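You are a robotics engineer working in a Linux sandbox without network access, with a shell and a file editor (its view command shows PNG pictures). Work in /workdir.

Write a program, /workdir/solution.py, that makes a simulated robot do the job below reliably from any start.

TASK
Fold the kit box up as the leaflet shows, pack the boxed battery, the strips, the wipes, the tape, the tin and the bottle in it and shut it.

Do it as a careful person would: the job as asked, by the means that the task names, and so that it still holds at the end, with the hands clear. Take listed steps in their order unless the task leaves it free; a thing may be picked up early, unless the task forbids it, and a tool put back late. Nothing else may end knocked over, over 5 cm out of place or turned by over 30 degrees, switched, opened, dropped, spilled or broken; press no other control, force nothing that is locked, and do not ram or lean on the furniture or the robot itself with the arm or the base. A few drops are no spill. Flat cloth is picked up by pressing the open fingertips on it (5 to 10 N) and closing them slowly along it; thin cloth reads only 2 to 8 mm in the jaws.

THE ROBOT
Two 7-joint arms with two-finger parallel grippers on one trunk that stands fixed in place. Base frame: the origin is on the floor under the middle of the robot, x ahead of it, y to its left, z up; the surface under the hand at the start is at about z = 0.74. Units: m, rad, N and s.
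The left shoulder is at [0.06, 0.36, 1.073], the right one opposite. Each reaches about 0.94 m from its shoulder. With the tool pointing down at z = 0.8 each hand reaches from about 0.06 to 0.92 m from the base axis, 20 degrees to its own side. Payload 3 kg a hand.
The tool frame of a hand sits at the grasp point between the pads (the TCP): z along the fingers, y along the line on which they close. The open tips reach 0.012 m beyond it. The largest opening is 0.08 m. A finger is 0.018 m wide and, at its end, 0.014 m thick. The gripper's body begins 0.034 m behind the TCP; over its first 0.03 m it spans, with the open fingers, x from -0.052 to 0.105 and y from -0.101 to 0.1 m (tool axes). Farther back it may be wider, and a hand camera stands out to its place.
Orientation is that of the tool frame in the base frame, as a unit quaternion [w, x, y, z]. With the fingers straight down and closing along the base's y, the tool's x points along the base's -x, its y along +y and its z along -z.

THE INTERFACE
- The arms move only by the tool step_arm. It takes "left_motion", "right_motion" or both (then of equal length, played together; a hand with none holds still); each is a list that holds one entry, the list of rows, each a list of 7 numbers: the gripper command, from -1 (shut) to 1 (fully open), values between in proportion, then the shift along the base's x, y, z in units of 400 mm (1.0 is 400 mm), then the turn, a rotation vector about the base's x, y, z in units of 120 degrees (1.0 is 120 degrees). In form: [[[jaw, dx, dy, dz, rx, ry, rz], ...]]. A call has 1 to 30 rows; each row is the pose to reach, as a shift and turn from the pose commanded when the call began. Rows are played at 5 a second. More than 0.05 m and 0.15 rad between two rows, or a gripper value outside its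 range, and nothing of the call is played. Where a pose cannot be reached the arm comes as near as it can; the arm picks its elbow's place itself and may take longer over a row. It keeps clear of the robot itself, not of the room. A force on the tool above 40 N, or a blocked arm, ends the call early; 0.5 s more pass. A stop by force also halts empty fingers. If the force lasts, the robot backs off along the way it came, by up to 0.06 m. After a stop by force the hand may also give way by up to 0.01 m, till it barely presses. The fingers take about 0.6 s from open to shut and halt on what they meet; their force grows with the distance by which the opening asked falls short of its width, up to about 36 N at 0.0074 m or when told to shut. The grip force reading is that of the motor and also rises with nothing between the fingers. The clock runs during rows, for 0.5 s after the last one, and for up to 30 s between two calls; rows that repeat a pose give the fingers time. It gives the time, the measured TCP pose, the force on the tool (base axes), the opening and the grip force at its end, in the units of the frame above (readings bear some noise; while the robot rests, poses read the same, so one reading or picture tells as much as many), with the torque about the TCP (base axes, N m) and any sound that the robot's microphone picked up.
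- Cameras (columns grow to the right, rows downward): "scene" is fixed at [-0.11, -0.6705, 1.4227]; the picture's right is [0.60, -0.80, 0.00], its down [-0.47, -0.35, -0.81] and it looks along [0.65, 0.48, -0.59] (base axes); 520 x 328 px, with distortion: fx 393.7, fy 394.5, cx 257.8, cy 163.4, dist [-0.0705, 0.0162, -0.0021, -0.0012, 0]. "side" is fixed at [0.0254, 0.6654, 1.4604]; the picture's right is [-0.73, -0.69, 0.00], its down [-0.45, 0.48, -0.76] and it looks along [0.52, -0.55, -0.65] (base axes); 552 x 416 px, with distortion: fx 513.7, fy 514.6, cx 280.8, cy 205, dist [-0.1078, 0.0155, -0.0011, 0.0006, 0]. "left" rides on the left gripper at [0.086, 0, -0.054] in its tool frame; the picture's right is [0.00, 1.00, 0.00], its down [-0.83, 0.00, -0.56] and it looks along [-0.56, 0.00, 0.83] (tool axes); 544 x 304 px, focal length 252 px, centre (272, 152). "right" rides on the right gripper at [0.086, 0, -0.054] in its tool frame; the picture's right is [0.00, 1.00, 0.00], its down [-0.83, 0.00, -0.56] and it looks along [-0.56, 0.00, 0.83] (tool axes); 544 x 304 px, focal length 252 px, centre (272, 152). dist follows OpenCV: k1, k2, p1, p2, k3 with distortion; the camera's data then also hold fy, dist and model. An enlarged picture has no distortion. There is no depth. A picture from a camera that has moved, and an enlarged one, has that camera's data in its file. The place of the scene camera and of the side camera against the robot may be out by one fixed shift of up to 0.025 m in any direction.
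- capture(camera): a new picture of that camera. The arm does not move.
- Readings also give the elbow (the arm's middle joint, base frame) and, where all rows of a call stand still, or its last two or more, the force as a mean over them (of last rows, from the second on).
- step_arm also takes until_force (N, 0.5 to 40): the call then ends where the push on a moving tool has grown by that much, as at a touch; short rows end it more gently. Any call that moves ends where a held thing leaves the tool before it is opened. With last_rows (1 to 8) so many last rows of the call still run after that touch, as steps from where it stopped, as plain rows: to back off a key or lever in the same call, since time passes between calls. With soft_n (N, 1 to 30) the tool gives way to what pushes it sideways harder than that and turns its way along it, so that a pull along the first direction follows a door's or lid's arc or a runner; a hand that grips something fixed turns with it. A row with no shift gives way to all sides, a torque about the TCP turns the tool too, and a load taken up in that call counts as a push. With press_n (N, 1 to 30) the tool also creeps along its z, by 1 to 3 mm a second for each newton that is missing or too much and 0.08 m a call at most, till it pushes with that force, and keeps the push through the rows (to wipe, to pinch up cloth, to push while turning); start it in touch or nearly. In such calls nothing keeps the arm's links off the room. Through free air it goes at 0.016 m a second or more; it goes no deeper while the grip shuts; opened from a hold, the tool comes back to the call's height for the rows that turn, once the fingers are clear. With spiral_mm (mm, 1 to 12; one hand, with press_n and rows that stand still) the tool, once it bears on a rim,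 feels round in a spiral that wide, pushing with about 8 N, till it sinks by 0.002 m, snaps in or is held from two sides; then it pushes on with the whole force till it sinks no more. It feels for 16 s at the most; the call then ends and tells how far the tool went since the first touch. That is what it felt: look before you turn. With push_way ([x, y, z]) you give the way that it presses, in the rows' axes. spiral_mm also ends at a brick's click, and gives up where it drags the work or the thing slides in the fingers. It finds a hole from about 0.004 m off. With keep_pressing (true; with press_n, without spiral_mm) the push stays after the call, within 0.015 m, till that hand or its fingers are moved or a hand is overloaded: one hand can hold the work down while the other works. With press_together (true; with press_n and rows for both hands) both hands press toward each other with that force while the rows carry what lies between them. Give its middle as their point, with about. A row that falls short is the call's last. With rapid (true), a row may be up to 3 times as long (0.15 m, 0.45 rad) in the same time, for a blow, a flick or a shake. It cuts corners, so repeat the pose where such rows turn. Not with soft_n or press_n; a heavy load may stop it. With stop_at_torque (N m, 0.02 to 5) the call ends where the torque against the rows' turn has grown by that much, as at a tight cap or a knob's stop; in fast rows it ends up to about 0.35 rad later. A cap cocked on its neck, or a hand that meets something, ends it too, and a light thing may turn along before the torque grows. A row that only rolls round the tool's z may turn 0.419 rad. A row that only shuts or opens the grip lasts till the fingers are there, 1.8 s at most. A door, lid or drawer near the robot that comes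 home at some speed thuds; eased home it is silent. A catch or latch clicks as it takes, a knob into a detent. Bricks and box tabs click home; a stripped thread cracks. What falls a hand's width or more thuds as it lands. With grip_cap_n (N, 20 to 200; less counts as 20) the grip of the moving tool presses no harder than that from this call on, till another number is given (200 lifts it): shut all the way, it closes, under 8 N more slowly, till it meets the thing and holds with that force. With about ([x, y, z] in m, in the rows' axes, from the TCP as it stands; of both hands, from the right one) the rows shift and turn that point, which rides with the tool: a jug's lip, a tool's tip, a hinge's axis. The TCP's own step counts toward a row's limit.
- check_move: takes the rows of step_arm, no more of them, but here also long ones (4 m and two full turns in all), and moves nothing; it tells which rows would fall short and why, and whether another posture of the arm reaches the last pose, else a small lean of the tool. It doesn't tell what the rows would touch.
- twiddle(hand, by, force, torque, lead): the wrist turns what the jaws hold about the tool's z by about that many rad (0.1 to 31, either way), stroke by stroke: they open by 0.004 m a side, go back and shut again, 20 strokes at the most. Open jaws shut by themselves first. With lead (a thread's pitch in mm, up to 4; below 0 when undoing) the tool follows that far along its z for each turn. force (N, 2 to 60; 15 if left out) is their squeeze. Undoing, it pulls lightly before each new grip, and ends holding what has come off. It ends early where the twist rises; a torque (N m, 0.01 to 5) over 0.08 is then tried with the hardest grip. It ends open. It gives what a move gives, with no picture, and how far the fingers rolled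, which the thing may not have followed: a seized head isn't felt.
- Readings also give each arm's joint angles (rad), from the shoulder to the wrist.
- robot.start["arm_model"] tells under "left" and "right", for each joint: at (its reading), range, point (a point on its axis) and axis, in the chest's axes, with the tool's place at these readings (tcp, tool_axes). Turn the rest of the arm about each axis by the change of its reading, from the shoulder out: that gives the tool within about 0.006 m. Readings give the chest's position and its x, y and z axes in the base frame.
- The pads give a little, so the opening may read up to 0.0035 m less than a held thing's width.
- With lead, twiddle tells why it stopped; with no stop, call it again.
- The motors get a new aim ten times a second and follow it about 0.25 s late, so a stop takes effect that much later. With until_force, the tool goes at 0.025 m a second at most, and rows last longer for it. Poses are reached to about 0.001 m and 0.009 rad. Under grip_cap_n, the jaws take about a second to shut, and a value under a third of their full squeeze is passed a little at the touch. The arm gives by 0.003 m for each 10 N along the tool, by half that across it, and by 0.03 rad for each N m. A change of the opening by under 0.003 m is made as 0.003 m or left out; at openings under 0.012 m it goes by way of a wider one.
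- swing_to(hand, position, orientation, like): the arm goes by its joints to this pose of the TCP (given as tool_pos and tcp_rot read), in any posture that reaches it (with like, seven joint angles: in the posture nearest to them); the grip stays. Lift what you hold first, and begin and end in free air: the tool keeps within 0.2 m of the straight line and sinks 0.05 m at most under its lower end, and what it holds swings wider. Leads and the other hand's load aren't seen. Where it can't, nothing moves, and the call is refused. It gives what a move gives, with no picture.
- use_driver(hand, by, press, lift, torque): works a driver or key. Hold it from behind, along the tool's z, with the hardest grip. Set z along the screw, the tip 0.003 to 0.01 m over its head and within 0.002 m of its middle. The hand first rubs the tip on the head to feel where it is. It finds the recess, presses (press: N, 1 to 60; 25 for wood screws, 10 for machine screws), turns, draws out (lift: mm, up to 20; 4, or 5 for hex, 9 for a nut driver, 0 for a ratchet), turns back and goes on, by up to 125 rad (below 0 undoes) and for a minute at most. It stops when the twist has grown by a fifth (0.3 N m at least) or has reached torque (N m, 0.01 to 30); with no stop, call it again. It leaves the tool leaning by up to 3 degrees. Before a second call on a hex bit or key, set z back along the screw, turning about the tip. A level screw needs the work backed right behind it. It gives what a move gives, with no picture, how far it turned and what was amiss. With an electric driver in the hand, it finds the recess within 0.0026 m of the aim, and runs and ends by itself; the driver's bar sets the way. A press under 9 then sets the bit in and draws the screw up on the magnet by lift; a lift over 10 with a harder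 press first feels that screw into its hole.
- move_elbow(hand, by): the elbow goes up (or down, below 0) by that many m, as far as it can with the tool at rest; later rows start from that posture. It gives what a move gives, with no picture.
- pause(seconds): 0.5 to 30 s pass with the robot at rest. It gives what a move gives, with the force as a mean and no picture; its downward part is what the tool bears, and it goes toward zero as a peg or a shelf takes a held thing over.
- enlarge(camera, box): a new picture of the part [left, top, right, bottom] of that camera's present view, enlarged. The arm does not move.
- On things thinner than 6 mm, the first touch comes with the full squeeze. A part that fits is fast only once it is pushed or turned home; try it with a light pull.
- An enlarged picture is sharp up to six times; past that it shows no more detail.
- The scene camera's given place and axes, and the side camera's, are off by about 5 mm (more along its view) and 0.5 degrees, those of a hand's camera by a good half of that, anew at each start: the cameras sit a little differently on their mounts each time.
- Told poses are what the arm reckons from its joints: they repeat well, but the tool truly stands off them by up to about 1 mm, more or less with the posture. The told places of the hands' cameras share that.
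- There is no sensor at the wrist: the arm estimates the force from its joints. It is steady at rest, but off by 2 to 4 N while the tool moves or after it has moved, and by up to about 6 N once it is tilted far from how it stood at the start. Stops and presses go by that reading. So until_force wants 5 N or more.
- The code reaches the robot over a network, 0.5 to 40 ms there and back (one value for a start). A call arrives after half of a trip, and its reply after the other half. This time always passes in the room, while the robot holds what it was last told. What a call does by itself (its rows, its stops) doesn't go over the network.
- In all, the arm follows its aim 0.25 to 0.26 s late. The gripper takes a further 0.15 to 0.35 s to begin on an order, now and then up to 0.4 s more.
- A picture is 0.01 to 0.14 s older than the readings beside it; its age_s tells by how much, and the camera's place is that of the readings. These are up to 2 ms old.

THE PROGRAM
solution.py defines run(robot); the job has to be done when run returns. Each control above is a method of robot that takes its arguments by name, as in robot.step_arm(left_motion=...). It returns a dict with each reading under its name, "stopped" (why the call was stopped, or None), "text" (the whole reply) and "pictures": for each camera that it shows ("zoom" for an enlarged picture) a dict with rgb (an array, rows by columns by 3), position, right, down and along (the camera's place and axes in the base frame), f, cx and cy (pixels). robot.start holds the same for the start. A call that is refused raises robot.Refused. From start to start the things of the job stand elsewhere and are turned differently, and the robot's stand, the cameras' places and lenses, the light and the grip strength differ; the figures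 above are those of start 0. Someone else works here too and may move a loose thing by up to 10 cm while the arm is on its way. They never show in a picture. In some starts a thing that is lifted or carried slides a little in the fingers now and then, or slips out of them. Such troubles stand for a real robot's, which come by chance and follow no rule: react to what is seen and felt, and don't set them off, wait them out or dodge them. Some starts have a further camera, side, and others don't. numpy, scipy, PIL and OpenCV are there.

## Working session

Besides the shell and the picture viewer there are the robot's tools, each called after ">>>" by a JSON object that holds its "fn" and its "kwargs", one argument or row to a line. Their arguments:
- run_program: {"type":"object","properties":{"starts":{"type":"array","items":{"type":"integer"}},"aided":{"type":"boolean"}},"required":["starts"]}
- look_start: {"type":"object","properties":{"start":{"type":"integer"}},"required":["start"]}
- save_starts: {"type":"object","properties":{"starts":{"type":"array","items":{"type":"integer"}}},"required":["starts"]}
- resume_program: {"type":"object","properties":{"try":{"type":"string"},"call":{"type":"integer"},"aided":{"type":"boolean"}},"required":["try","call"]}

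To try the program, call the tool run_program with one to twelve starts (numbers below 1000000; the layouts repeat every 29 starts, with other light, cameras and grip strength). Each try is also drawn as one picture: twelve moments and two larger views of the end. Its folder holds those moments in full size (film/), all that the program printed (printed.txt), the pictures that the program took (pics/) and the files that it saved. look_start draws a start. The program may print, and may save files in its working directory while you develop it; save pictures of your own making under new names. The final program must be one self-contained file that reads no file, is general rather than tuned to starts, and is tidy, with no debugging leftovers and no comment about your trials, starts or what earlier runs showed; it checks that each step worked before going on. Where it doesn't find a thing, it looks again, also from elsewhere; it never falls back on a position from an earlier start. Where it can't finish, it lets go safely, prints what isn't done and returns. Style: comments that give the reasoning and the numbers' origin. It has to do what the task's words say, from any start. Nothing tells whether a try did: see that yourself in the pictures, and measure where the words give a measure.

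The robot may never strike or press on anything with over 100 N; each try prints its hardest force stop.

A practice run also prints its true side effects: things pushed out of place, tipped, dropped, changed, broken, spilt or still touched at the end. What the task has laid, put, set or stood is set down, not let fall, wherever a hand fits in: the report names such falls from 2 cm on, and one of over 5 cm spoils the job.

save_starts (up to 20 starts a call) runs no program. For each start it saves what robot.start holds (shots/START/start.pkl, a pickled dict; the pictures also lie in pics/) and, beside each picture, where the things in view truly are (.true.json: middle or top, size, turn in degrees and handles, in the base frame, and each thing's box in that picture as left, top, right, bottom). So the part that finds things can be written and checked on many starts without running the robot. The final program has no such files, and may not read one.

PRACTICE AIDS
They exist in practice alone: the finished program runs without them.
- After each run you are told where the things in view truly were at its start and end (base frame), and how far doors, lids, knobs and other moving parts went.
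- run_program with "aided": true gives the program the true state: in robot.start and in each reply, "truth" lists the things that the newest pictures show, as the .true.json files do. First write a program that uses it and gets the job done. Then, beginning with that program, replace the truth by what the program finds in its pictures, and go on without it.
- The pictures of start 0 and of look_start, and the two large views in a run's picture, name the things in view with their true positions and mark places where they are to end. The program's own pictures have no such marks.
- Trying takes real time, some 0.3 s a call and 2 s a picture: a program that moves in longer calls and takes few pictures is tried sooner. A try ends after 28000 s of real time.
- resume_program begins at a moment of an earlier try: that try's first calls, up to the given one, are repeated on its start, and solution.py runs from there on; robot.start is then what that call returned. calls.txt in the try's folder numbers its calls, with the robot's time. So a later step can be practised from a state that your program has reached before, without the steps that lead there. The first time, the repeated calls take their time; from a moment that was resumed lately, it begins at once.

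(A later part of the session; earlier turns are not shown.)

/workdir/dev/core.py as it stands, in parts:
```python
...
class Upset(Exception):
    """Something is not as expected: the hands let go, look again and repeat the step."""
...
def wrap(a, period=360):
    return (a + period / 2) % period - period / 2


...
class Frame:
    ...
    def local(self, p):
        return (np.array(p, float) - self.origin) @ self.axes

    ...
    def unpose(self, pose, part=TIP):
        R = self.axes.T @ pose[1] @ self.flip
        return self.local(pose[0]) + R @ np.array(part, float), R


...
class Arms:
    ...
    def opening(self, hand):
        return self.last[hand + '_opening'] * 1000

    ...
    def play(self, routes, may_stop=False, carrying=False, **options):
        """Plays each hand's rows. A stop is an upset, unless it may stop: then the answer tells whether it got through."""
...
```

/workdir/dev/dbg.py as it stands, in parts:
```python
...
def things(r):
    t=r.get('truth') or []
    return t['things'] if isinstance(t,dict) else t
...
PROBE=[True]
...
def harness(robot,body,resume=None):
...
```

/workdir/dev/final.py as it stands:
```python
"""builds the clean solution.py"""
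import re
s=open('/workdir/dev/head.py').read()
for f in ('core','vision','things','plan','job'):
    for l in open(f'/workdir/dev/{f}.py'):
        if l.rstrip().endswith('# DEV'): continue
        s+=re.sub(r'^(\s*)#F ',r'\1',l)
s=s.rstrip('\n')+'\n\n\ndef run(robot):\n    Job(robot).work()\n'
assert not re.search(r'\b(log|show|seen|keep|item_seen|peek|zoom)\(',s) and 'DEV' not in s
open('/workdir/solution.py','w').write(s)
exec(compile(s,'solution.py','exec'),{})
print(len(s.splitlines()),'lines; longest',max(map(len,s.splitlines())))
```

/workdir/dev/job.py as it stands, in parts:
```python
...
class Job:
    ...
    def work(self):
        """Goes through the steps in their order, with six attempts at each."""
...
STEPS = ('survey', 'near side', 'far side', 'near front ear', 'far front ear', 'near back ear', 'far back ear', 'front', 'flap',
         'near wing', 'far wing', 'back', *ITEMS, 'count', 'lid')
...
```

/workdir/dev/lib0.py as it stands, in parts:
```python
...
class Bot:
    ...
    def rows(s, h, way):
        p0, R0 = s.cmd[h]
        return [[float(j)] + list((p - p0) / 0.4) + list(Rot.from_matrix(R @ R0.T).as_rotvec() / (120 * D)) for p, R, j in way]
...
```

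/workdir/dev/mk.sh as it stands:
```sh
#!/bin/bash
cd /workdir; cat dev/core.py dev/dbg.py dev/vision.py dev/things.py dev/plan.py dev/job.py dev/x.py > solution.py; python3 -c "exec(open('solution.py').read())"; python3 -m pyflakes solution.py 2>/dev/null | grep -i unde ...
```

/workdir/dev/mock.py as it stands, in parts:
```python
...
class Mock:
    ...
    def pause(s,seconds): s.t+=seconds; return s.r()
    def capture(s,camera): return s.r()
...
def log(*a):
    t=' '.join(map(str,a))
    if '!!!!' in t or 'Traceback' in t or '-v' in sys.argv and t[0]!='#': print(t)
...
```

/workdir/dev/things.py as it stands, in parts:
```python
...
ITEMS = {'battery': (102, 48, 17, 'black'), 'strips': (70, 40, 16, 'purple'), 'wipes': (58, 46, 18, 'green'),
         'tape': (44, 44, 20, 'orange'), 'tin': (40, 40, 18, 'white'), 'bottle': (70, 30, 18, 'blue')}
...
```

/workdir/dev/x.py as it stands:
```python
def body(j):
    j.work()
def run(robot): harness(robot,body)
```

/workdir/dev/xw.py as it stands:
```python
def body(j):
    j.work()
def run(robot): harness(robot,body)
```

```bash
cd /workdir; cat > dev/xd.py <<'E'
def lies(j,name):
    for cam in ('scene','side','left','right'):
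        try: j.robot.capture(camera=cam)
        except Exception: continue
        x=[x for x in things(j.robot.reply) if x['name']==('boxed battery' if name=='battery' else name)]
        if x: return log('  LIES',name,j.box.local(np.array(x[0]['centre'])*1000).round().tolist(),'tilt',x[0]['tilt'],'yaw',round(wrap(x[0]['yaw']-j.box.yaw)))
    log('  LIES',name,'unseen')
def body(j):
    rng=np.random.default_rng(int(j.robot.start['left_tool_pos'][0]*1e4+abs(j.robot.start['right_tool_pos'][1])*1e4)+int(np.array(j.robot.start['pictures']['left']['rgb']).sum()))
    todo=set(rng.choice(list(ITEMS),3,replace=False)); play=j.arms.play
    def play2(routes,may_stop=False,carrying=False,**o):
        hand=next(iter(routes)); name=j.held.get(hand)
        if carrying and name in todo and name==next(n for n in STEPS if n not in j.done) and len(routes[hand])>8:
            todo.discard(name); rows=routes[hand]; k=int(rng.integers(len(rows)//3,len(rows)-2))
            play({hand:rows[:k]+[(p,R,min(80,j.arms.opening(hand)+12)) for p,R,_ in rows[k:k+3]]},True)
            j.arms.pause(1)
            log('  DROP',name,f'{k}/{len(rows)}',j.box.unpose(rows[k][:2])[0].round().tolist()); lies(j,name)
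            raise Upset('forced drop')
        return play(routes,may_stop,carrying,**o)
    j.arms.play=play2; PROBE[0]=False
    j.work()
    if len(j.done)<len(STEPS):
        name=next(n for n in STEPS if n not in j.done); log('FAILED',name)
        if name in ITEMS: lies(j,name)
    else: log('FINISHED')
def run(robot): harness(robot,body)
E
sed -i 's/|item_seen|/|item_seen|fallen_seen|/' dev/final.py
cp dev/xw.py dev/x.py; bash dev/mk.sh; python3 dev/mock.py 0 4 22 6
```

```text
07:50:22
0 done 20 of 20 t=828 calls 400 cpu 8
4 done 20 of 20 t=824 calls 398 cpu 8
22 done 20 of 20 t=863 calls 421 cpu 8
6 done 20 of 20 t=830 calls 405 cpu 8
```

```bash
cd /workdir; cp dev/xd.py dev/x.py; bash dev/mk.sh
```

```text
07:51:01
```

>>> {"fn": "run_program", "kwargs": {
  "starts": [1101,1102,1103,1104,1105,1106,1107,1108,1109,1110,1111,1112],
  "aided": true
}}

```text
start 1101: the program ran to its end; ended at 1214 s after 671 calls; force stops 0; side effects: kit battery was dropped, not set down; boxed battery was let fall 6 cm into its place; picture: runs/083_start1101/film.png
truly, at the start (base frame, m): kit box middle [0.551, -0.063, 0.741], turned 169.0 degrees; boxed battery middle [0.583, 0.243, 0.748], turned -140.0 degrees; kit box inside top [0.551, -0.065, 0.743], turned 169.0 degrees; strips middle [0.613, -0.581, 0.748], turned 38.0 degrees; wipes middle [0.726, 0.186, 0.749], turned 84.0 degrees; tape middle [0.68, -0.477, 0.75], turned -35.0 degrees; tin middle [0.483, 0.334, 0.749], turned -157.0 degrees; bottle middle [0.491, -0.485, 0.749], turned 175.0 degrees; kit box lid flap middle [0.486, -0.384, 0.741], turned to 0.0 degrees (shut 90.0, open 0.0); kit box lid middle [0.507, -0.282, 0.741], turned to 0.0 degrees (shut 90.0, open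 0.0); kit box right lid wing middle [0.387, -0.261, 0.741], turned to 0.0 degrees (shut 90.0, open 0.0); kit box inner wall middle [0.585, 0.104, 0.741], turned to -0.0 degrees (shut 90.0, open 0.0); kit box wall top middle [0.58, 0.077, 0.741], turned to -0.0 degrees (shut 90.0, open 0.0); kit box front wall middle [0.574, 0.049, 0.741], turned to -0.0 degrees (shut 90.0, open 0.0); kit box left lid wing middle [0.626, -0.309, 0.741], turned to 0.0 degrees (shut 90.0, open 0.0); kit box back wall middle [0.529, -0.175, 0.741], turned to -0.0 degrees (shut 90.0, open 0.0)
truly, at the end (base frame, m): kit box middle [0.515, -0.026, 0.741], turned -175.0 degrees; boxed battery middle [0.551, 0.003, 0.751], turned -175.0 degrees; kit box inside top [0.515, -0.028, 0.743], turned -175.0 degrees; strips middle [0.524, -0.061, 0.751], turned 89.0 degrees; wipes middle [0.463, -0.036, 0.752], turned 5.0 degrees; tape middle [0.458, 0.015, 0.753], turned 54.0 degrees; tin middle [0.465, -0.087, 0.752], turned 118.0 degrees; bottle middle [0.579, -0.061, 0.752], turned 95.0 degrees; kit box wall top middle [0.508, 0.059, 0.792], turned to 90.2 degrees (shut 90.0, open 0.0); kit box right front ear middle [0.431, 0.053, 0.767], turned to 89.6 degrees (shut 90.0, open 0.0); kit box lid flap middle [0.508, 0.051, 0.77], turned to 87.5 degrees (shut 90.0, open 0.0); kit box front wall middle [0.507, 0.063, 0.767], turned to 89.4 degrees (shut 90.0, open 0.0); kit box inner wall middle [0.508, 0.056, 0.767], turned to 89.0 degrees (shut 90.0, open 0.0); kit box right lid wing middle [0.413, -0.038, 0.772], turned to 87.8 degrees (shut 90.0, open 0.0); kit box lid middle [0.516, -0.033, 0.791], turned to 92.3 degrees (shut 90.0, open 0.0); kit box right side middle [0.409, -0.035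, 0.767], turned to 89.4 degrees (shut 90.0, open 0.0)
truly, parts that move: kit box lid flap turns from 90 (shut) to 0 (open) degrees: 0 at the start, 0 to 127.9 on the way, 87.5 at the end; kit box lid turns from 90 (shut) to 0 (open) degrees: 0 at the start, -0.9 to 92.3 on the way, 92.3 at the end; kit box right lid wing turns from 90 (shut) to 0 (open) degrees: 0 at the start, -0.1 to 164.8 on the way, 87.8 at the end; kit box inner wall turns from 90 (shut) to 0 (open) degrees: -0 at the start, -3.2 to 108.8 on the way, 89 at the end; kit box wall top turns from 90 (shut) to 0 (open) degrees: -0 at the start, -0.3 to 97.7 on the way, 90.2 at the end; kit box front wall turns from 90 (shut) to 0 (open) degrees: -0 at the start, -1.4 to 91.7 on the way, 89.4 at the end; kit box left lid wing turns from 90 (shut) to 0 (open) degrees: 0 at the start, 0 to 160.2 on the way, 94.2 at the end; kit box back wall turns from 90 (shut) to 0 (open) degrees: -0 at the start, -0.6 to 90.7 on the way, 87.8 at the end

start 1102: the program ran to its end; ended at 1911 s after 1060 calls; force stops 1, the hardest at 40 N; side effects: kit battery was dropped, not set down; boxed battery was let fall 5 cm into its place; tin was let fall 4 cm into its place; picture: runs/083_start1102/film.png
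truly, at the start (base frame, m): kit box middle [0.446, -0.032, 0.741], turned -158.0 degrees; boxed battery middle [0.569, 0.376, 0.748], turned -137.0 degrees; kit box inside top [0.446, -0.034, 0.743], turned -158.0 degrees; strips middle [0.537, -0.457, 0.748], turned -13.0 degrees; wipes middle [0.529, 0.225, 0.749], turned -56.0 degrees; tape middle [0.355, -0.427, 0.75], turned -60.0 degrees; tin middle [0.647, 0.205, 0.749], turned 153.0 degrees; bottle middle [0.628, -0.455, 0.749], turned -126.0 degrees; kit box lid middle [0.53, -0.239, 0.741], turned to 0.0 degrees (shut 90.0, open 0.0); kit box left front ear middle [0.524, 0.124, 0.741], turned to -0.0 degrees (shut 90.0, open 0.0); kit box right lid wing middle [0.418, -0.288, 0.741], turned to 0.0 degrees (shut 90.0, open 0.0); kit box lid flap middle [0.569, -0.336, 0.741], turned to 0.0 degrees (shut 90.0, open 0.0); kit box back wall middle [0.489, -0.138, 0.741], turned to -0.0 degrees (shut 90.0, open 0.0); kit box left lid wing middle [0.643, -0.196, 0.741], turned to 0.0 degrees (shut 90.0, open 0.0); kit box wall top middle [0.392, 0.1, 0.741], turned to -0.0 degrees (shut 90.0, open 0.0); kit box inner wall middle [0.382, 0.126, 0.741], turned to -0.0 degrees (shut 90.0, open 0.0)
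truly, at the end (base frame, m): kit box middle [0.456, 0.099, 0.741], turned -179.0 degrees; boxed battery middle [0.495, 0.126, 0.751], turned -179.0 degrees; kit box inside top [0.456, 0.097, 0.743], turned -179.0 degrees; strips middle [0.463, 0.058, 0.751], turned 91.0 degrees; wipes middle [0.404, 0.092, 0.752], turned 1.0 degrees; tape middle [0.402, 0.144, 0.753], turned 31.0 degrees; tin middle [0.418, 0.026, 0.763], turned -158.0 degrees; bottle middle [0.628, -0.455, 0.749], turned -126.0 degrees; kit box wall top middle [0.454, 0.185, 0.791], turned to 91.8 degrees (shut 90.0, open 0.0); kit box right side middle [0.35, 0.096, 0.767], turned to 89.5 degrees (shut 90.0, open 0.0); kit box right back ear middle [0.379, 0.013, 0.767], turned to 94.3 degrees (shut 90.0, open 0.0); kit box right front ear middle [0.377, 0.183, 0.767], turned to 89.6 degrees (shut 90.0, open 0.0); kit box inner wall middle [0.454, 0.181, 0.767], turned to 87.4 degrees (shut 90.0, open 0.0); kit box right lid wing middle [0.359, -0.097, 0.834], turned to 89.5 degrees (shut 90.0, open 0.0); kit box front wall middle [0.454, 0.188, 0.767], turned to 89.4 degrees (shut 90.0, open 0.0); kit box back wall middle [0.459, -0.011, 0.756], turned to 34.1 degrees (shut 90.0, open 0.0)
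truly, parts that move: kit box lid turns from 90 (shut) to 0 (open) degrees: 0 at the start, -0.9 to 14.6 on the way, -0.9 at the end; kit box left front ear turns from 90 (shut) to 0 (open) degrees: -0 at the start, -24.8 to 150.5 on the way, 89.6 at the end; kit box right lid wing turns from 90 (shut) to 0 (open) degrees: 0 at the start, 0 to 162.8 on the way, 89.5 at the end; kit box lid flap turns from 90 (shut) to 0 (open) degrees: 0 at the start, 0 to 129 on the way, 75.1 at the end; kit box back wall turns from 90 (shut) to 0 (open) degrees: -0 at the start, -0.2 to 36.4 on the way, 34.1 at the end; kit box left lid wing turns from 90 (shut) to 0 (open) degrees: 0 at the start, 0 to 159.9 on the way, 94.1 at the end; kit box wall top turns from 90 (shut) to 0 (open) degrees: -0 at the start, -0.3 to 97.7 on the way, 91.8 at the end; kit box inner wall turns from 90 (shut) to 0 (open) degrees: -0 at the start, -3 to 104.5 on the way, 87.4 at the end
Stopped because the tin is not between the fingers. Not done: tin, bottle, count, lid

start 1103: the program ran to its end; ended at 1491 s after 880 calls; force stops 1, the hardest at 40 N; side effects: none; picture: runs/083_start1103/film.png
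truly, at the start (base frame, m): kit box middle [0.546, 0.026, 0.741], turned 169.0 degrees; boxed battery middle [0.576, 0.389, 0.748], turned -81.0 degrees; kit box inside top [0.546, 0.024, 0.743], turned 169.0 degrees; strips middle [0.54, -0.396, 0.748], turned -115.0 degrees; wipes middle [0.757, 0.302, 0.749], turned -137.0 degrees; tape middle [0.548, -0.486, 0.75], turned 85.0 degrees; tin middle [0.516, 0.276, 0.749], turned -23.0 degrees; bottle middle [0.671, -0.427, 0.749], turned -97.0 degrees; kit box left lid wing middle [0.623, -0.22, 0.741], turned to 0.0 degrees (shut 90.0, open 0.0); kit box lid middle [0.504, -0.193, 0.741], turned to 0.0 degrees (shut 90.0, open 0.0); kit box lid flap middle [0.485, -0.296, 0.741], turned to 0.0 degrees (shut 90.0, open 0.0); kit box left back ear middle [0.654, -0.111, 0.741], turned to 0.0 degrees (shut 90.0, open 0.0); kit box wall top middle [0.573, 0.166, 0.741], turned to -0.0 degrees (shut 90.0, open 0.0); kit box front wall middle [0.568, 0.138, 0.741], turned to -0.0 degrees (shut 90.0, open 0.0); kit box inner wall middle [0.578, 0.193, 0.741], turned to -0.0 degrees (shut 90.0, open 0.0); kit box back wall middle [0.525, -0.086, 0.741], turned to -0.0 degrees (shut 90.0, open 0.0)
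truly, at the end (base frame, m): kit box middle [0.516, 0.047, 0.741], turned 180.0 degrees; boxed battery middle [0.556, 0.074, 0.751], turned 1.0 degrees; kit box inside top [0.516, 0.046, 0.743], turned 180.0 degrees; strips middle [0.52, 0.009, 0.751], turned -91.0 degrees; wipes middle [0.463, 0.044, 0.752], turned 179.0 degrees; tape middle [0.465, 0.095, 0.753], turned 174.0 degrees; tin middle [0.651, -0.053, 0.749], turned 27.0 degrees; bottle middle [0.671, -0.427, 0.749], turned -97.0 degrees; kit box lid flap middle [0.515, -0.214, 0.885], turned to 73.7 degrees (shut 90.0, open 0.0); kit box right lid wing middle [0.413, -0.143, 0.835], turned to 88.4 degrees (shut 90.0, open 0.0); kit box lid middle [0.515, -0.153, 0.817], turned to 2.3 degrees (shut 90.0, open 0.0); kit box wall top middle [0.517, 0.133, 0.791], turned to 91.1 degrees (shut 90.0, open 0.0); kit box right front ear middle [0.439, 0.134, 0.767], turned to 89.6 degrees (shut 90.0, open 0.0); kit box left lid wing middle [0.616, -0.145, 0.835], turned to 93.3 degrees (shut 90.0, open 0.0); kit box front wall middle [0.517, 0.137, 0.767], turned to 89.4 degrees (shut 90.0, open 0.0); kit box inner wall middle [0.517, 0.129, 0.767], turned to 88.0 degrees (shut 90.0, open 0.0)
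truly, parts that move: kit box left lid wing turns from 90 (shut) to 0 (open) degrees: 0 at the start, 0 to 158.9 on the way, 93.3 at the end; kit box lid turns from 90 (shut) to 0 (open) degrees: 0 at the start, -0.2 to 16.1 on the way, 2.3 at the end; kit box lid flap turns from 90 (shut) to 0 (open) degrees: 0 at the start, 0 to 127.3 on the way, 73.7 at the end; kit box left back ear turns from 90 (shut) to 0 (open) degrees: 0 at the start, -8.2 to 154.3 on the way, 91.4 at the end; kit box wall top turns from 90 (shut) to 0 (open) degrees: -0 at the start, -0.1 to 97.7 on the way, 91.1 at the end; kit box front wall turns from 90 (shut) to 0 (open) degrees: -0 at the start, -1.4 to 91.4 on the way, 89.4 at the end; kit box inner wall turns from 90 (shut) to 0 (open) degrees: -0 at the start, -3 to 104.4 on the way, 88 at the end; kit box back wall turns from 90 (shut) to 0 (open) degrees: -0 at the start, -0.3 to 35.9 on the way, 32.9 at the end
Stopped because the tin is not seen from close by. Not done: tin, bottle, count, lid

start 1104: the program ran to its end; ended at 1381 s after 780 calls; force stops 0; side effects: kit battery was dropped, not set down; boxed battery was let fall 5 cm into its place; picture: runs/083_start1104/film.png
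truly, at the start (base frame, m): kit box middle [0.479, -0.077, 0.741], turned 162.0 degrees; boxed battery middle [0.479, 0.266, 0.748], turned -157.0 degrees; kit box inside top [0.478, -0.079, 0.743], turned 162.0 degrees; strips middle [0.676, -0.276, 0.748], turned 69.0 degrees; wipes middle [0.599, 0.196, 0.749], turned -37.0 degrees; tape middle [0.763, -0.326, 0.75], turned 142.0 degrees; tin middle [0.589, 0.322, 0.749], turned -177.0 degrees; bottle middle [0.476, -0.521, 0.749], turned 172.0 degrees; kit box left lid wing middle [0.524, -0.33, 0.741], turned to 0.0 degrees (shut 90.0, open 0.0); kit box left back ear middle [0.568, -0.226, 0.741], turned to 0.0 degrees (shut 90.0, open 0.0); kit box lid middle [0.409, -0.289, 0.741], turned to 0.0 degrees (shut 90.0, open 0.0); kit box back wall middle [0.443, -0.186, 0.741], turned to -0.0 degrees (shut 90.0, open 0.0); kit box left side middle [0.604, -0.118, 0.741], turned to 0.0 degrees (shut 90.0, open 0.0); kit box inner wall middle [0.532, 0.085, 0.741], turned to -0.0 degrees (shut 90.0, open 0.0); kit box wall top middle [0.523, 0.059, 0.741], turned to -0.0 degrees (shut 90.0, open 0.0); kit box front wall middle [0.514, 0.032, 0.741], turned to -0.0 degrees (shut 90.0, open 0.0)
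truly, at the end (base frame, m): kit box middle [0.48, -0.022, 0.741], turned -170.0 degrees; boxed battery middle [0.517, 0.008, 0.751], turned -171.0 degrees; kit box inside top [0.481, -0.024, 0.743], turned -170.0 degrees; strips middle [0.492, -0.06, 0.751], turned 100.0 degrees; wipes middle [0.43, -0.037, 0.752], turned 11.0 degrees; tape middle [0.42, 0.014, 0.753], turned -118.0 degrees; tin middle [0.437, -0.088, 0.752], turned 38.0 degrees; bottle middle [0.545, -0.046, 0.759], turned -80.0 degrees; kit box wall top middle [0.465, 0.062, 0.792], turned to 90.3 degrees (shut 90.0, open 0.0); kit box right front ear middle [0.389, 0.048, 0.767], turned to 89.6 degrees (shut 90.0, open 0.0); kit box lid flap middle [0.466, 0.054, 0.77], turned to 87.4 degrees (shut 90.0, open 0.0); kit box front wall middle [0.464, 0.065, 0.767], turned to 89.4 degrees (shut 90.0, open 0.0); kit box inner wall middle [0.465, 0.058, 0.767], turned to 88.9 degrees (shut 90.0, open 0.0); kit box right lid wing middle [0.38, -0.044, 0.772], turned to 88.0 degrees (shut 90.0, open 0.0); kit box lid middle [0.482, -0.029, 0.791], turned to 92.4 degrees (shut 90.0, open 0.0); kit box right side middle [0.375, -0.042, 0.767], turned to 89.3 degrees (shut 90.0, open 0.0)
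truly, parts that move: kit box left lid wing turns from 90 (shut) to 0 (open) degrees: 0 at the start, 0 to 159.7 on the way, 94 at the end; kit box left back ear turns from 90 (shut) to 0 (open) degrees: 0 at the start, -8.4 to 157.8 on the way, 93.1 at the end; kit box lid turns from 90 (shut) to 0 (open) degrees: 0 at the start, -0.6 to 92.4 on the way, 92.4 at the end; kit box back wall turns from 90 (shut) to 0 (open) degrees: -0 at the start, -0.4 to 90.6 on the way, 87.9 at the end; kit box left side turns from 90 (shut) to 0 (open) degrees: 0 at the start, 0 to 144.5 on the way, 89.3 at the end; kit box inner wall turns from 90 (shut) to 0 (open) degrees: -0 at the start, -3 to 109.2 on the way, 88.9 at the end; kit box wall top turns from 90 (shut) to 0 (open) degrees: -0 at the start, -0.3 to 97.9 on the way, 90.3 at the end; kit box front wall turns from 90 (shut) to 0 (open) degrees: -0 at the start, -0.1 to 90.6 on the way, 89.4 at the end

start 1105: the program ran to its end; ended at 1415 s after 774 calls; force stops 0; side effects: tape was let fall 5 cm into its place; picture: runs/083_start1105/film.png
truly, at the start (base frame, m): kit box middle [0.602, 0.13, 0.741], turned 147.0 degrees; boxed battery middle [0.601, 0.416, 0.748], turned -96.0 degrees; kit box inside top [0.601, 0.129, 0.743], turned 147.0 degrees; strips middle [0.735, -0.381, 0.748], turned 11.0 degrees; wipes middle [0.689, 0.503, 0.749], turned -4.0 degrees; tape middle [0.646, -0.268, 0.75], turned 79.0 degrees; tin middle [0.724, 0.371, 0.749], turned 97.0 degrees; bottle middle [0.787, -0.267, 0.749], turned -139.0 degrees; kit box right front ear middle [0.553, 0.298, 0.741], turned to -0.0 degrees (shut 90.0, open 0.0); kit box inner wall middle [0.694, 0.274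, 0.741], turned to -0.0 degrees (shut 90.0, open 0.0); kit box wall top middle [0.679, 0.25, 0.741], turned to -0.0 degrees (shut 90.0, open 0.0); kit box front wall middle [0.664, 0.226, 0.741], turned to -0.0 degrees (shut 90.0, open 0.0); kit box right side middle [0.491, 0.201, 0.741], turned to 0.0 degrees (shut 90.0, open 0.0); kit box lid middle [0.482, -0.058, 0.741], turned to -0.0 degrees (shut 90.0, open 0.0); kit box left lid wing middle [0.582, -0.126, 0.741], turned to 0.0 degrees (shut 90.0, open 0.0); kit box lid flap middle [0.425, -0.146, 0.741], turned to 0.0 degrees (shut 90.0, open 0.0)
truly, at the end (base frame, m): kit box middle [0.543, 0.109, 0.741], turned -180.0 degrees; boxed battery middle [0.585, 0.133, 0.751], turned -180.0 degrees; kit box inside top [0.543, 0.107, 0.743], turned -180.0 degrees; strips middle [0.548, 0.069, 0.751], turned -90.0 degrees; wipes middle [0.493, 0.102, 0.752], turned -180.0 degrees; tape middle [0.491, 0.157, 0.753], turned 115.0 degrees; tin middle [0.489, 0.052, 0.752], turned 8.0 degrees; bottle middle [0.603, 0.071, 0.752], turned -90.0 degrees; kit box wall top middle [0.543, 0.195, 0.792], turned to 89.7 degrees (shut 90.0, open 0.0); kit box right front ear middle [0.466, 0.194, 0.767], turned to 89.6 degrees (shut 90.0, open 0.0); kit box lid flap middle [0.543, 0.186, 0.771], turned to 87.6 degrees (shut 90.0, open 0.0); kit box front wall middle [0.543, 0.198, 0.767], turned to 89.4 degrees (shut 90.0, open 0.0); kit box inner wall middle [0.543, 0.191, 0.767], turned to 89.5 degrees (shut 90.0, open 0.0); kit box right lid wing middle [0.441, 0.105, 0.772], turned to 88.1 degrees (shut 90.0, open 0.0); kit box lid middle [0.543, 0.102, 0.792], turned to 92.1 degrees (shut 90.0, open 0.0); kit box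 right side middle [0.437, 0.108, 0.767], turned to 89.6 degrees (shut 90.0, open 0.0)
truly, parts that move: kit box right front ear turns from 90 (shut) to 0 (open) degrees: -0 at the start, -53.8 to 147 on the way, 89.6 at the end; kit box inner wall turns from 90 (shut) to 0 (open) degrees: -0 at the start, -1.5 to 103.6 on the way, 89.5 at the end; kit box wall top turns from 90 (shut) to 0 (open) degrees: -0 at the start, -0.3 to 95 on the way, 89.7 at the end; kit box front wall turns from 90 (shut) to 0 (open) degrees: -0 at the start, -1.3 to 91.3 on the way, 89.4 at the end; kit box right side turns from 90 (shut) to 0 (open) degrees: 0 at the start, 0 to 153.6 on the way, 89.6 at the end; kit box lid turns from 90 (shut) to 0 (open) degrees: -0 at the start, -1.6 to 92.1 on the way, 92.1 at the end; kit box left lid wing turns from 90 (shut) to 0 (open) degrees: 0 at the start, -0.1 to 160.3 on the way, 94.3 at the end; kit box lid flap turns from 90 (shut) to 0 (open) degrees: 0 at the start, 0 to 129.4 on the way, 87.6 at the end

start 1106: the program ran to its end; ended at 909 s after 493 calls; force stops 0; side effects: none; picture: runs/083_start1106/film.png
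truly, at the start (base frame, m): kit box middle [0.655, 0.051, 0.741], turned 32.0 degrees; boxed battery middle [0.612, 0.437, 0.748], turned -43.0 degrees; kit box inside top [0.654, 0.052, 0.743], turned 32.0 degrees; strips middle [0.799, -0.278, 0.748], turned -91.0 degrees; wipes middle [0.73, 0.357, 0.749], turned -114.0 degrees; tape middle [0.611, -0.301, 0.75], turned 176.0 degrees; tin middle [0.819, 0.348, 0.749], turned -170.0 degrees; bottle middle [0.569, -0.4, 0.749], turned 76.0 degrees; kit box lid middle [0.538, 0.241, 0.741], turned to -0.0 degrees (shut 90.0, open 0.0); kit box lid flap middle [0.484, 0.33, 0.741], turned to 0.0 degrees (shut 90.0, open 0.0); kit box left lid wing middle [0.433, 0.181, 0.741], turned to 0.0 degrees (shut 90.0, open 0.0); kit box back wall middle [0.595, 0.148, 0.741], turned to -0.0 degrees (shut 90.0, open 0.0); kit box right lid wing middle [0.64, 0.308, 0.741], turned to 0.0 degrees (shut 90.0, open 0.0); kit box left back ear middle [0.483, 0.079, 0.741], turned to 0.0 degrees (shut 90.0, open 0.0); kit box right back ear middle [0.708, 0.217, 0.741], turned to 0.0 degrees (shut 90.0, open 0.0); kit box left front ear middle [0.603, -0.116, 0.741], turned to -0.0 degrees (shut 90.0, open 0.0)
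truly, at the end (base frame, m): kit box middle [0.856, -0.239, 0.741], turned -177.0 degrees; boxed battery middle [0.812, -0.214, 0.751], turned -176.0 degrees; kit box inside top [0.856, -0.241, 0.743], turned -177.0 degrees; strips middle [0.769, -0.198, 0.768], turned 93.0 degrees; wipes middle [0.73, 0.357, 0.749], turned -114.0 degrees; tape middle [0.647, -0.319, 0.75], turned 176.0 degrees; tin middle [0.819, 0.348, 0.749], turned -170.0 degrees; bottle middle [0.569, -0.4, 0.749], turned 76.0 degrees; kit box wall top middle [0.851, -0.153, 0.791], turned to 91.3 degrees (shut 90.0, open 0.0); kit box right front ear middle [0.774, -0.157, 0.766], turned to 89.6 degrees (shut 90.0, open 0.0); kit box right side middle [0.75, -0.245, 0.767], turned to 91.4 degrees (shut 90.0, open 0.0); kit box inner wall middle [0.851, -0.157, 0.767], turned to 87.8 degrees (shut 90.0, open 0.0); kit box front wall middle [0.851, -0.15, 0.767], turned to 89.4 degrees (shut 90.0, open 0.0); kit box right back ear middle [0.782, -0.327, 0.766], turned to 94.0 degrees (shut 90.0, open 0.0); kit box right lid wing middle [0.766, -0.437, 0.834], turned to 93.5 degrees (shut 90.0, open 0.0); kit box left front ear middle [0.928, -0.149, 0.767], turned to 89.6 degrees (shut 90.0, open 0.0)
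truly, parts that move: kit box lid turns from 90 (shut) to 0 (open) degrees: -0 at the start, -0.7 to 14.6 on the way, -0.5 at the end; kit box lid flap turns from 90 (shut) to 0 (open) degrees: 0 at the start, 0 to 125.9 on the way, 73.2 at the end; kit box left lid wing turns from 90 (shut) to 0 (open) degrees: 0 at the start, -0.1 to 163.4 on the way, 88.8 at the end; kit box back wall turns from 90 (shut) to 0 (open) degrees: -0 at the start, -0.7 to 57.9 on the way, 34.3 at the end; kit box right lid wing turns from 90 (shut) to 0 (open) degrees: 0 at the start, 0 to 159.1 on the way, 93.5 at the end; kit box left back ear turns from 90 (shut) to 0 (open) degrees: 0 at the start, -16.5 to 156.1 on the way, 92.5 at the end; kit box right back ear turns from 90 (shut) to 0 (open) degrees: 0 at the start, -8.4 to 157.9 on the way, 94 at the end; kit box left front ear turns from 90 (shut) to 0 (open) degrees: -0 at the start, -37.5 to 150.6 on the way, 89.6 at the end
Stopped because out of reach. Not done: strips, wipes, tape, tin, bottle, count, lid

start 1107: the program ran to its end; ended at 1196 s after 676 calls; force stops 0; side effects: none; picture: runs/083_start1107/film.png
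truly, at the start (base frame, m): kit box middle [0.491, -0.049, 0.741], turned 163.0 degrees; boxed battery middle [0.349, 0.221, 0.748], turned -80.0 degrees; kit box inside top [0.491, -0.05, 0.743], turned 163.0 degrees; strips middle [0.409, -0.486, 0.748], turned 70.0 degrees; wipes middle [0.472, 0.288, 0.749], turned 24.0 degrees; tape middle [0.439, -0.599, 0.75], turned 175.0 degrees; tin middle [0.61, 0.296, 0.749], turned 35.0 degrees; bottle middle [0.598, -0.411, 0.749], turned 167.0 degrees; kit box front wall middle [0.525, 0.061, 0.741], turned to -0.0 degrees (shut 90.0, open 0.0); kit box wall top middle [0.533, 0.088, 0.741], turned to -0.0 degrees (shut 90.0, open 0.0); kit box inner wall middle [0.541, 0.115, 0.741], turned to -0.0 degrees (shut 90.0, open 0.0); kit box right front ear middle [0.399, 0.1, 0.741], turned to -0.0 degrees (shut 90.0, open 0.0); kit box left front ear middle [0.651, 0.023, 0.741], turned to -0.0 degrees (shut 90.0, open 0.0); kit box right side middle [0.366, -0.01, 0.741], turned to 0.0 degrees (shut 90.0, open 0.0); kit box left side middle [0.617, -0.087, 0.741], turned to 0.0 degrees (shut 90.0, open 0.0); kit box lid middle [0.426, -0.262, 0.741], turned to 0.0 degrees (shut 90.0, open 0.0)
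truly, at the end (base frame, m): kit box middle [0.468, -0.022, 0.741], turned -173.0 degrees; boxed battery middle [0.503, 0.008, 0.751], turned 7.0 degrees; kit box inside top [0.468, -0.024, 0.743], turned -173.0 degrees; strips middle [0.478, -0.061, 0.751], turned -83.0 degrees; wipes middle [0.417, -0.033, 0.752], turned 7.0 degrees; tape middle [0.41, 0.016, 0.753], turned -132.0 degrees; tin middle [0.421, -0.09, 0.752], turned -47.0 degrees; bottle middle [0.533, -0.051, 0.752], turned -82.0 degrees; kit box wall top middle [0.457, 0.063, 0.792], turned to 89.9 degrees (shut 90.0, open 0.0); kit box right front ear middle [0.38, 0.054, 0.767], turned to 89.6 degrees (shut 90.0, open 0.0); kit box lid flap middle [0.458, 0.055, 0.771], turned to 87.3 degrees (shut 90.0, open 0.0); kit box right lid wing middle [0.366, -0.038, 0.772], turned to 88.5 degrees (shut 90.0, open 0.0); kit box front wall middle [0.457, 0.067, 0.767], turned to 89.4 degrees (shut 90.0, open 0.0); kit box inner wall middle [0.458, 0.059, 0.767], turned to 89.2 degrees (shut 90.0, open 0.0); kit box right side middle [0.362, -0.035, 0.767], turned to 89.3 degrees (shut 90.0, open 0.0); kit box lid middle [0.469, -0.029, 0.791], turned to 92.3 degrees (shut 90.0, open 0.0)
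truly, parts that move: kit box front wall turns from 90 (shut) to 0 (open) degrees: -0 at the start, -0.5 to 91 on the way, 89.4 at the end; kit box wall top turns from 90 (shut) to 0 (open) degrees: -0 at the start, -0.3 to 97.9 on the way, 89.9 at the end; kit box inner wall turns from 90 (shut) to 0 (open) degrees: -0 at the start, -3 to 106.3 on the way, 89.2 at the end; kit box right front ear turns from 90 (shut) to 0 (open) degrees: -0 at the start, -37 to 149.4 on the way, 89.6 at the end; kit box left front ear turns from 90 (shut) to 0 (open) degrees: -0 at the start, -23.9 to 151.9 on the way, 89.6 at the end; kit box right side turns from 90 (shut) to 0 (open) degrees: 0 at the start, 0 to 148.9 on the way, 89.3 at the end; kit box left side turns from 90 (shut) to 0 (open) degrees: 0 at the start, 0 to 144.9 on the way, 89.3 at the end; kit box lid turns from 90 (shut) to 0 (open) degrees: 0 at the start, -0.1 to 92.3 on the way, 92.3 at the end

start 1108: the program ran to its end; ended at 1191 s after 673 calls; force stops 0; side effects: none; picture: runs/083_start1108/film.png
truly, at the start (base frame, m): kit box middle [0.384, 0.058, 0.741], turned -173.0 degrees; boxed battery middle [0.395, 0.381, 0.748], turned 59.0 degrees; kit box inside top [0.385, 0.056, 0.743], turned -173.0 degrees; strips middle [0.531, -0.32, 0.748], turned -177.0 degrees; wipes middle [0.555, 0.391, 0.749], turned -144.0 degrees; tape middle [0.284, -0.386, 0.75], turned -44.0 degrees; tin middle [0.615, 0.3, 0.749], turned -176.0 degrees; bottle middle [0.575, -0.405, 0.749], turned -44.0 degrees; kit box left front ear middle [0.502, 0.187, 0.741], turned to -0.0 degrees (shut 90.0, open 0.0); kit box lid flap middle [0.422, -0.268, 0.741], turned to 0.0 degrees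 (shut 90.0, open 0.0); kit box lid middle [0.41, -0.164, 0.741], turned to 0.0 degrees (shut 90.0, open 0.0); kit box left lid wing middle [0.531, -0.153, 0.741], turned to 0.0 degrees (shut 90.0, open 0.0); kit box inner wall middle [0.365, 0.227, 0.741], turned to -0.0 degrees (shut 90.0, open 0.0); kit box wall top middle [0.368, 0.2, 0.741], turned to -0.0 degrees (shut 90.0, open 0.0); kit box left side middle [0.515, 0.073, 0.741], turned to 0.0 degrees (shut 90.0, open 0.0); kit box back wall middle [0.398, -0.056, 0.741], turned to -0.0 degrees (shut 90.0, open 0.0)
truly, at the end (base frame, m): kit box middle [0.469, 0.047, 0.741], turned -180.0 degrees; boxed battery middle [0.508, 0.073, 0.751], turned 1.0 degrees; kit box inside top [0.469, 0.046, 0.743], turned -180.0 degrees; strips middle [0.475, 0.007, 0.751], turned -89.0 degrees; wipes middle [0.419, 0.041, 0.752], turned -179.0 degrees; tape middle [0.323, -0.394, 0.75], turned -45.0 degrees; tin middle [0.615, 0.3, 0.749], turned -176.0 degrees; bottle middle [0.575, -0.405, 0.749], turned -44.0 degrees; kit box lid flap middle [0.471, -0.212, 0.888], turned to 73.8 degrees (shut 90.0, open 0.0); kit box right lid wing middle [0.368, -0.143, 0.837], turned to 88.3 degrees (shut 90.0, open 0.0); kit box lid middle [0.471, -0.151, 0.82], turned to -0.4 degrees (shut 90.0, open 0.0); side cheek middle [0.375, -0.675, 0.787], turned 0.0 degrees; red battery carton middle [0.503, -0.66, 0.799], turned -90.0 degrees; kit box wall top middle [0.469, 0.133, 0.791], turned to 91.6 degrees (shut 90.0, open 0.0); kit box left lid wing middle [0.572, -0.141, 0.837], turned to 93.6 degrees (shut 90.0, open 0.0); lane divider middle [0.375, -0.715, 0.779], turned 0.0 degrees
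truly, parts that move: kit box left front ear turns from 90 (shut) to 0 (open) degrees: -0 at the start, -23 to 148 on the way, 89.6 at the end; kit box lid flap turns from 90 (shut) to 0 (open) degrees: 0 at the start, 0 to 126.4 on the way, 73.8 at the end; kit box lid turns from 90 (shut) to 0 (open) degrees: 0 at the start, -1.1 to 14.2 on the way, -0.4 at the end; kit box left lid wing turns from 90 (shut) to 0 (open) degrees: 0 at the start, -0.1 to 159.3 on the way, 93.6 at the end; kit box inner wall turns from 90 (shut) to 0 (open) degrees: -0 at the start, -2.6 to 102.9 on the way, 87.6 at the end; kit box wall top turns from 90 (shut) to 0 (open) degrees: -0 at the start, -0.3 to 98 on the way, 91.6 at the end; kit box left side turns from 90 (shut) to 0 (open) degrees: 0 at the start, 0 to 144.5 on the way, 89.5 at the end; kit box back wall turns from 90 (shut) to 0 (open) degrees: -0 at the start, -0.9 to 35.9 on the way, 35.9 at the end
Stopped because out of reach. Not done: tape, tin, bottle, count, lid

start 1109: the program ran to its end; ended at 745 s after 465 calls; force stops 6, the hardest at 43 N; side effects: none; picture: runs/083_start1109/film.png
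truly, at the start (base frame, m): kit box middle [0.634, -0.064, 0.741], turned 12.0 degrees; boxed battery middle [0.499, 0.341, 0.748], turned -179.0 degrees; kit box inside top [0.633, -0.062, 0.743], turned 12.0 degrees; strips middle [0.649, -0.42, 0.748], turned -175.0 degrees; wipes middle [0.85, 0.395, 0.749], turned -130.0 degrees; tape middle [0.473, -0.42, 0.75], turned 83.0 degrees; tin middle [0.625, 0.399, 0.749], turned 147.0 degrees; bottle middle [0.508, -0.31, 0.749], turned 119.0 degrees; kit box lid flap middle [0.567, 0.257, 0.741], turned to 0.0 degrees (shut 90.0, open 0.0); kit box lid middle [0.588, 0.155, 0.741], turned to 0.0 degrees (shut 90.0, open 0.0); kit box left lid wing middle [0.469, 0.133, 0.741], turned to 0.0 degrees (shut 90.0, open 0.0); kit box right lid wing middle [0.706, 0.183, 0.741], turned to 0.0 degrees (shut 90.0, open 0.0); kit box inner wall middle [0.669, -0.231, 0.741], turned to -0.0 degrees (shut 90.0, open 0.0); kit box left front ear middle [0.528, -0.203, 0.741], turned to -0.0 degrees (shut 90.0, open 0.0); kit box wall top middle [0.663, -0.204, 0.741], turned to -0.0 degrees (shut 90.0, open 0.0); kit box front wall middle [0.657, -0.176, 0.741], turned to -0.0 degrees (shut 90.0, open 0.0)
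truly, at the end (base frame, m): kit box middle [0.55, -0.051, 0.742], turned -3.0 degrees; boxed battery middle [0.504, 0.378, 0.748], turned 180.0 degrees; kit box inside top [0.55, -0.049, 0.743], turned -3.0 degrees; strips middle [0.649, -0.42, 0.748], turned -175.0 degrees; wipes middle [0.85, 0.395, 0.749], turned -130.0 degrees; tape middle [0.473, -0.42, 0.75], turned 83.0 degrees; tin middle [0.625, 0.399, 0.749], turned 147.0 degrees; bottle middle [0.535, -0.356, 0.749], turned -179.0 degrees; kit box inner wall middle [0.545, -0.145, 0.791], turned to 62.8 degrees (shut 90.0, open 0.0); kit box wall top middle [0.544, -0.17, 0.784], turned to 55.5 degrees (shut 90.0, open 0.0); kit box front wall middle [0.545, -0.156, 0.761], turned to 50.7 degrees (shut 90.0, open 0.0); kit box left front ear middle [0.467, -0.132, 0.768], turned to 89.5 degrees (shut 90.0, open 0.0); kit box right front ear middle [0.625, -0.137, 0.769], turned to 96.4 degrees (shut 90.0, open 0.0); kit box lid flap middle [0.567, 0.277, 0.742], turned to 0.2 degrees (shut 90.0, open 0.0); kit box left side middle [0.443, -0.045, 0.767], turned to 87.4 degrees (shut 90.0, open 0.0); kit box right side middle [0.658, -0.056, 0.767], turned to 85.9 degrees (shut 90.0, open 0.0)
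truly, parts that move: kit box lid flap turns from 90 (shut) to 0 (open) degrees: 0 at the start, 0 to 0.2 on the way, 0.2 at the end; kit box lid turns from 90 (shut) to 0 (open) degrees: 0 at the start, -0.2 to 0.6 on the way, 0 at the end; kit box left lid wing turns from 90 (shut) to 0 (open) degrees: 0 at the start, 0 to 0.1 on the way, 0.1 at the end; kit box right lid wing turns from 90 (shut) to 0 (open) degrees: 0 at the start, 0 to 0.2 on the way, 0.1 at the end; kit box inner wall turns from 90 (shut) to 0 (open) degrees: -0 at the start, -3.1 to 109 on the way, 62.8 at the end; kit box left front ear turns from 90 (shut) to 0 (open) degrees: -0 at the start, -37.1 to 150.7 on the way, 89.5 at the end; kit box wall top turns from 90 (shut) to 0 (open) degrees: -0 at the start, -0 to 98.1 on the way, 55.5 at the end; kit box front wall turns from 90 (shut) to 0 (open) degrees: -0 at the start, -2.9 to 91.7 on the way, 50.7 at the end
Stopped because stopped in row 5 (right hand): the force on the tool passed its limit at 41 N (the readings are from after the stop); the commanded pose is now the measured one. Not done: front, flap, near wing, far wing, back, battery, strips, wipes, tape, tin, bottle, count, lid

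start 1110: the program ran to its end; ended at 1155 s after 632 calls; force stops 0; side effects: none; picture: runs/083_start1110/film.png
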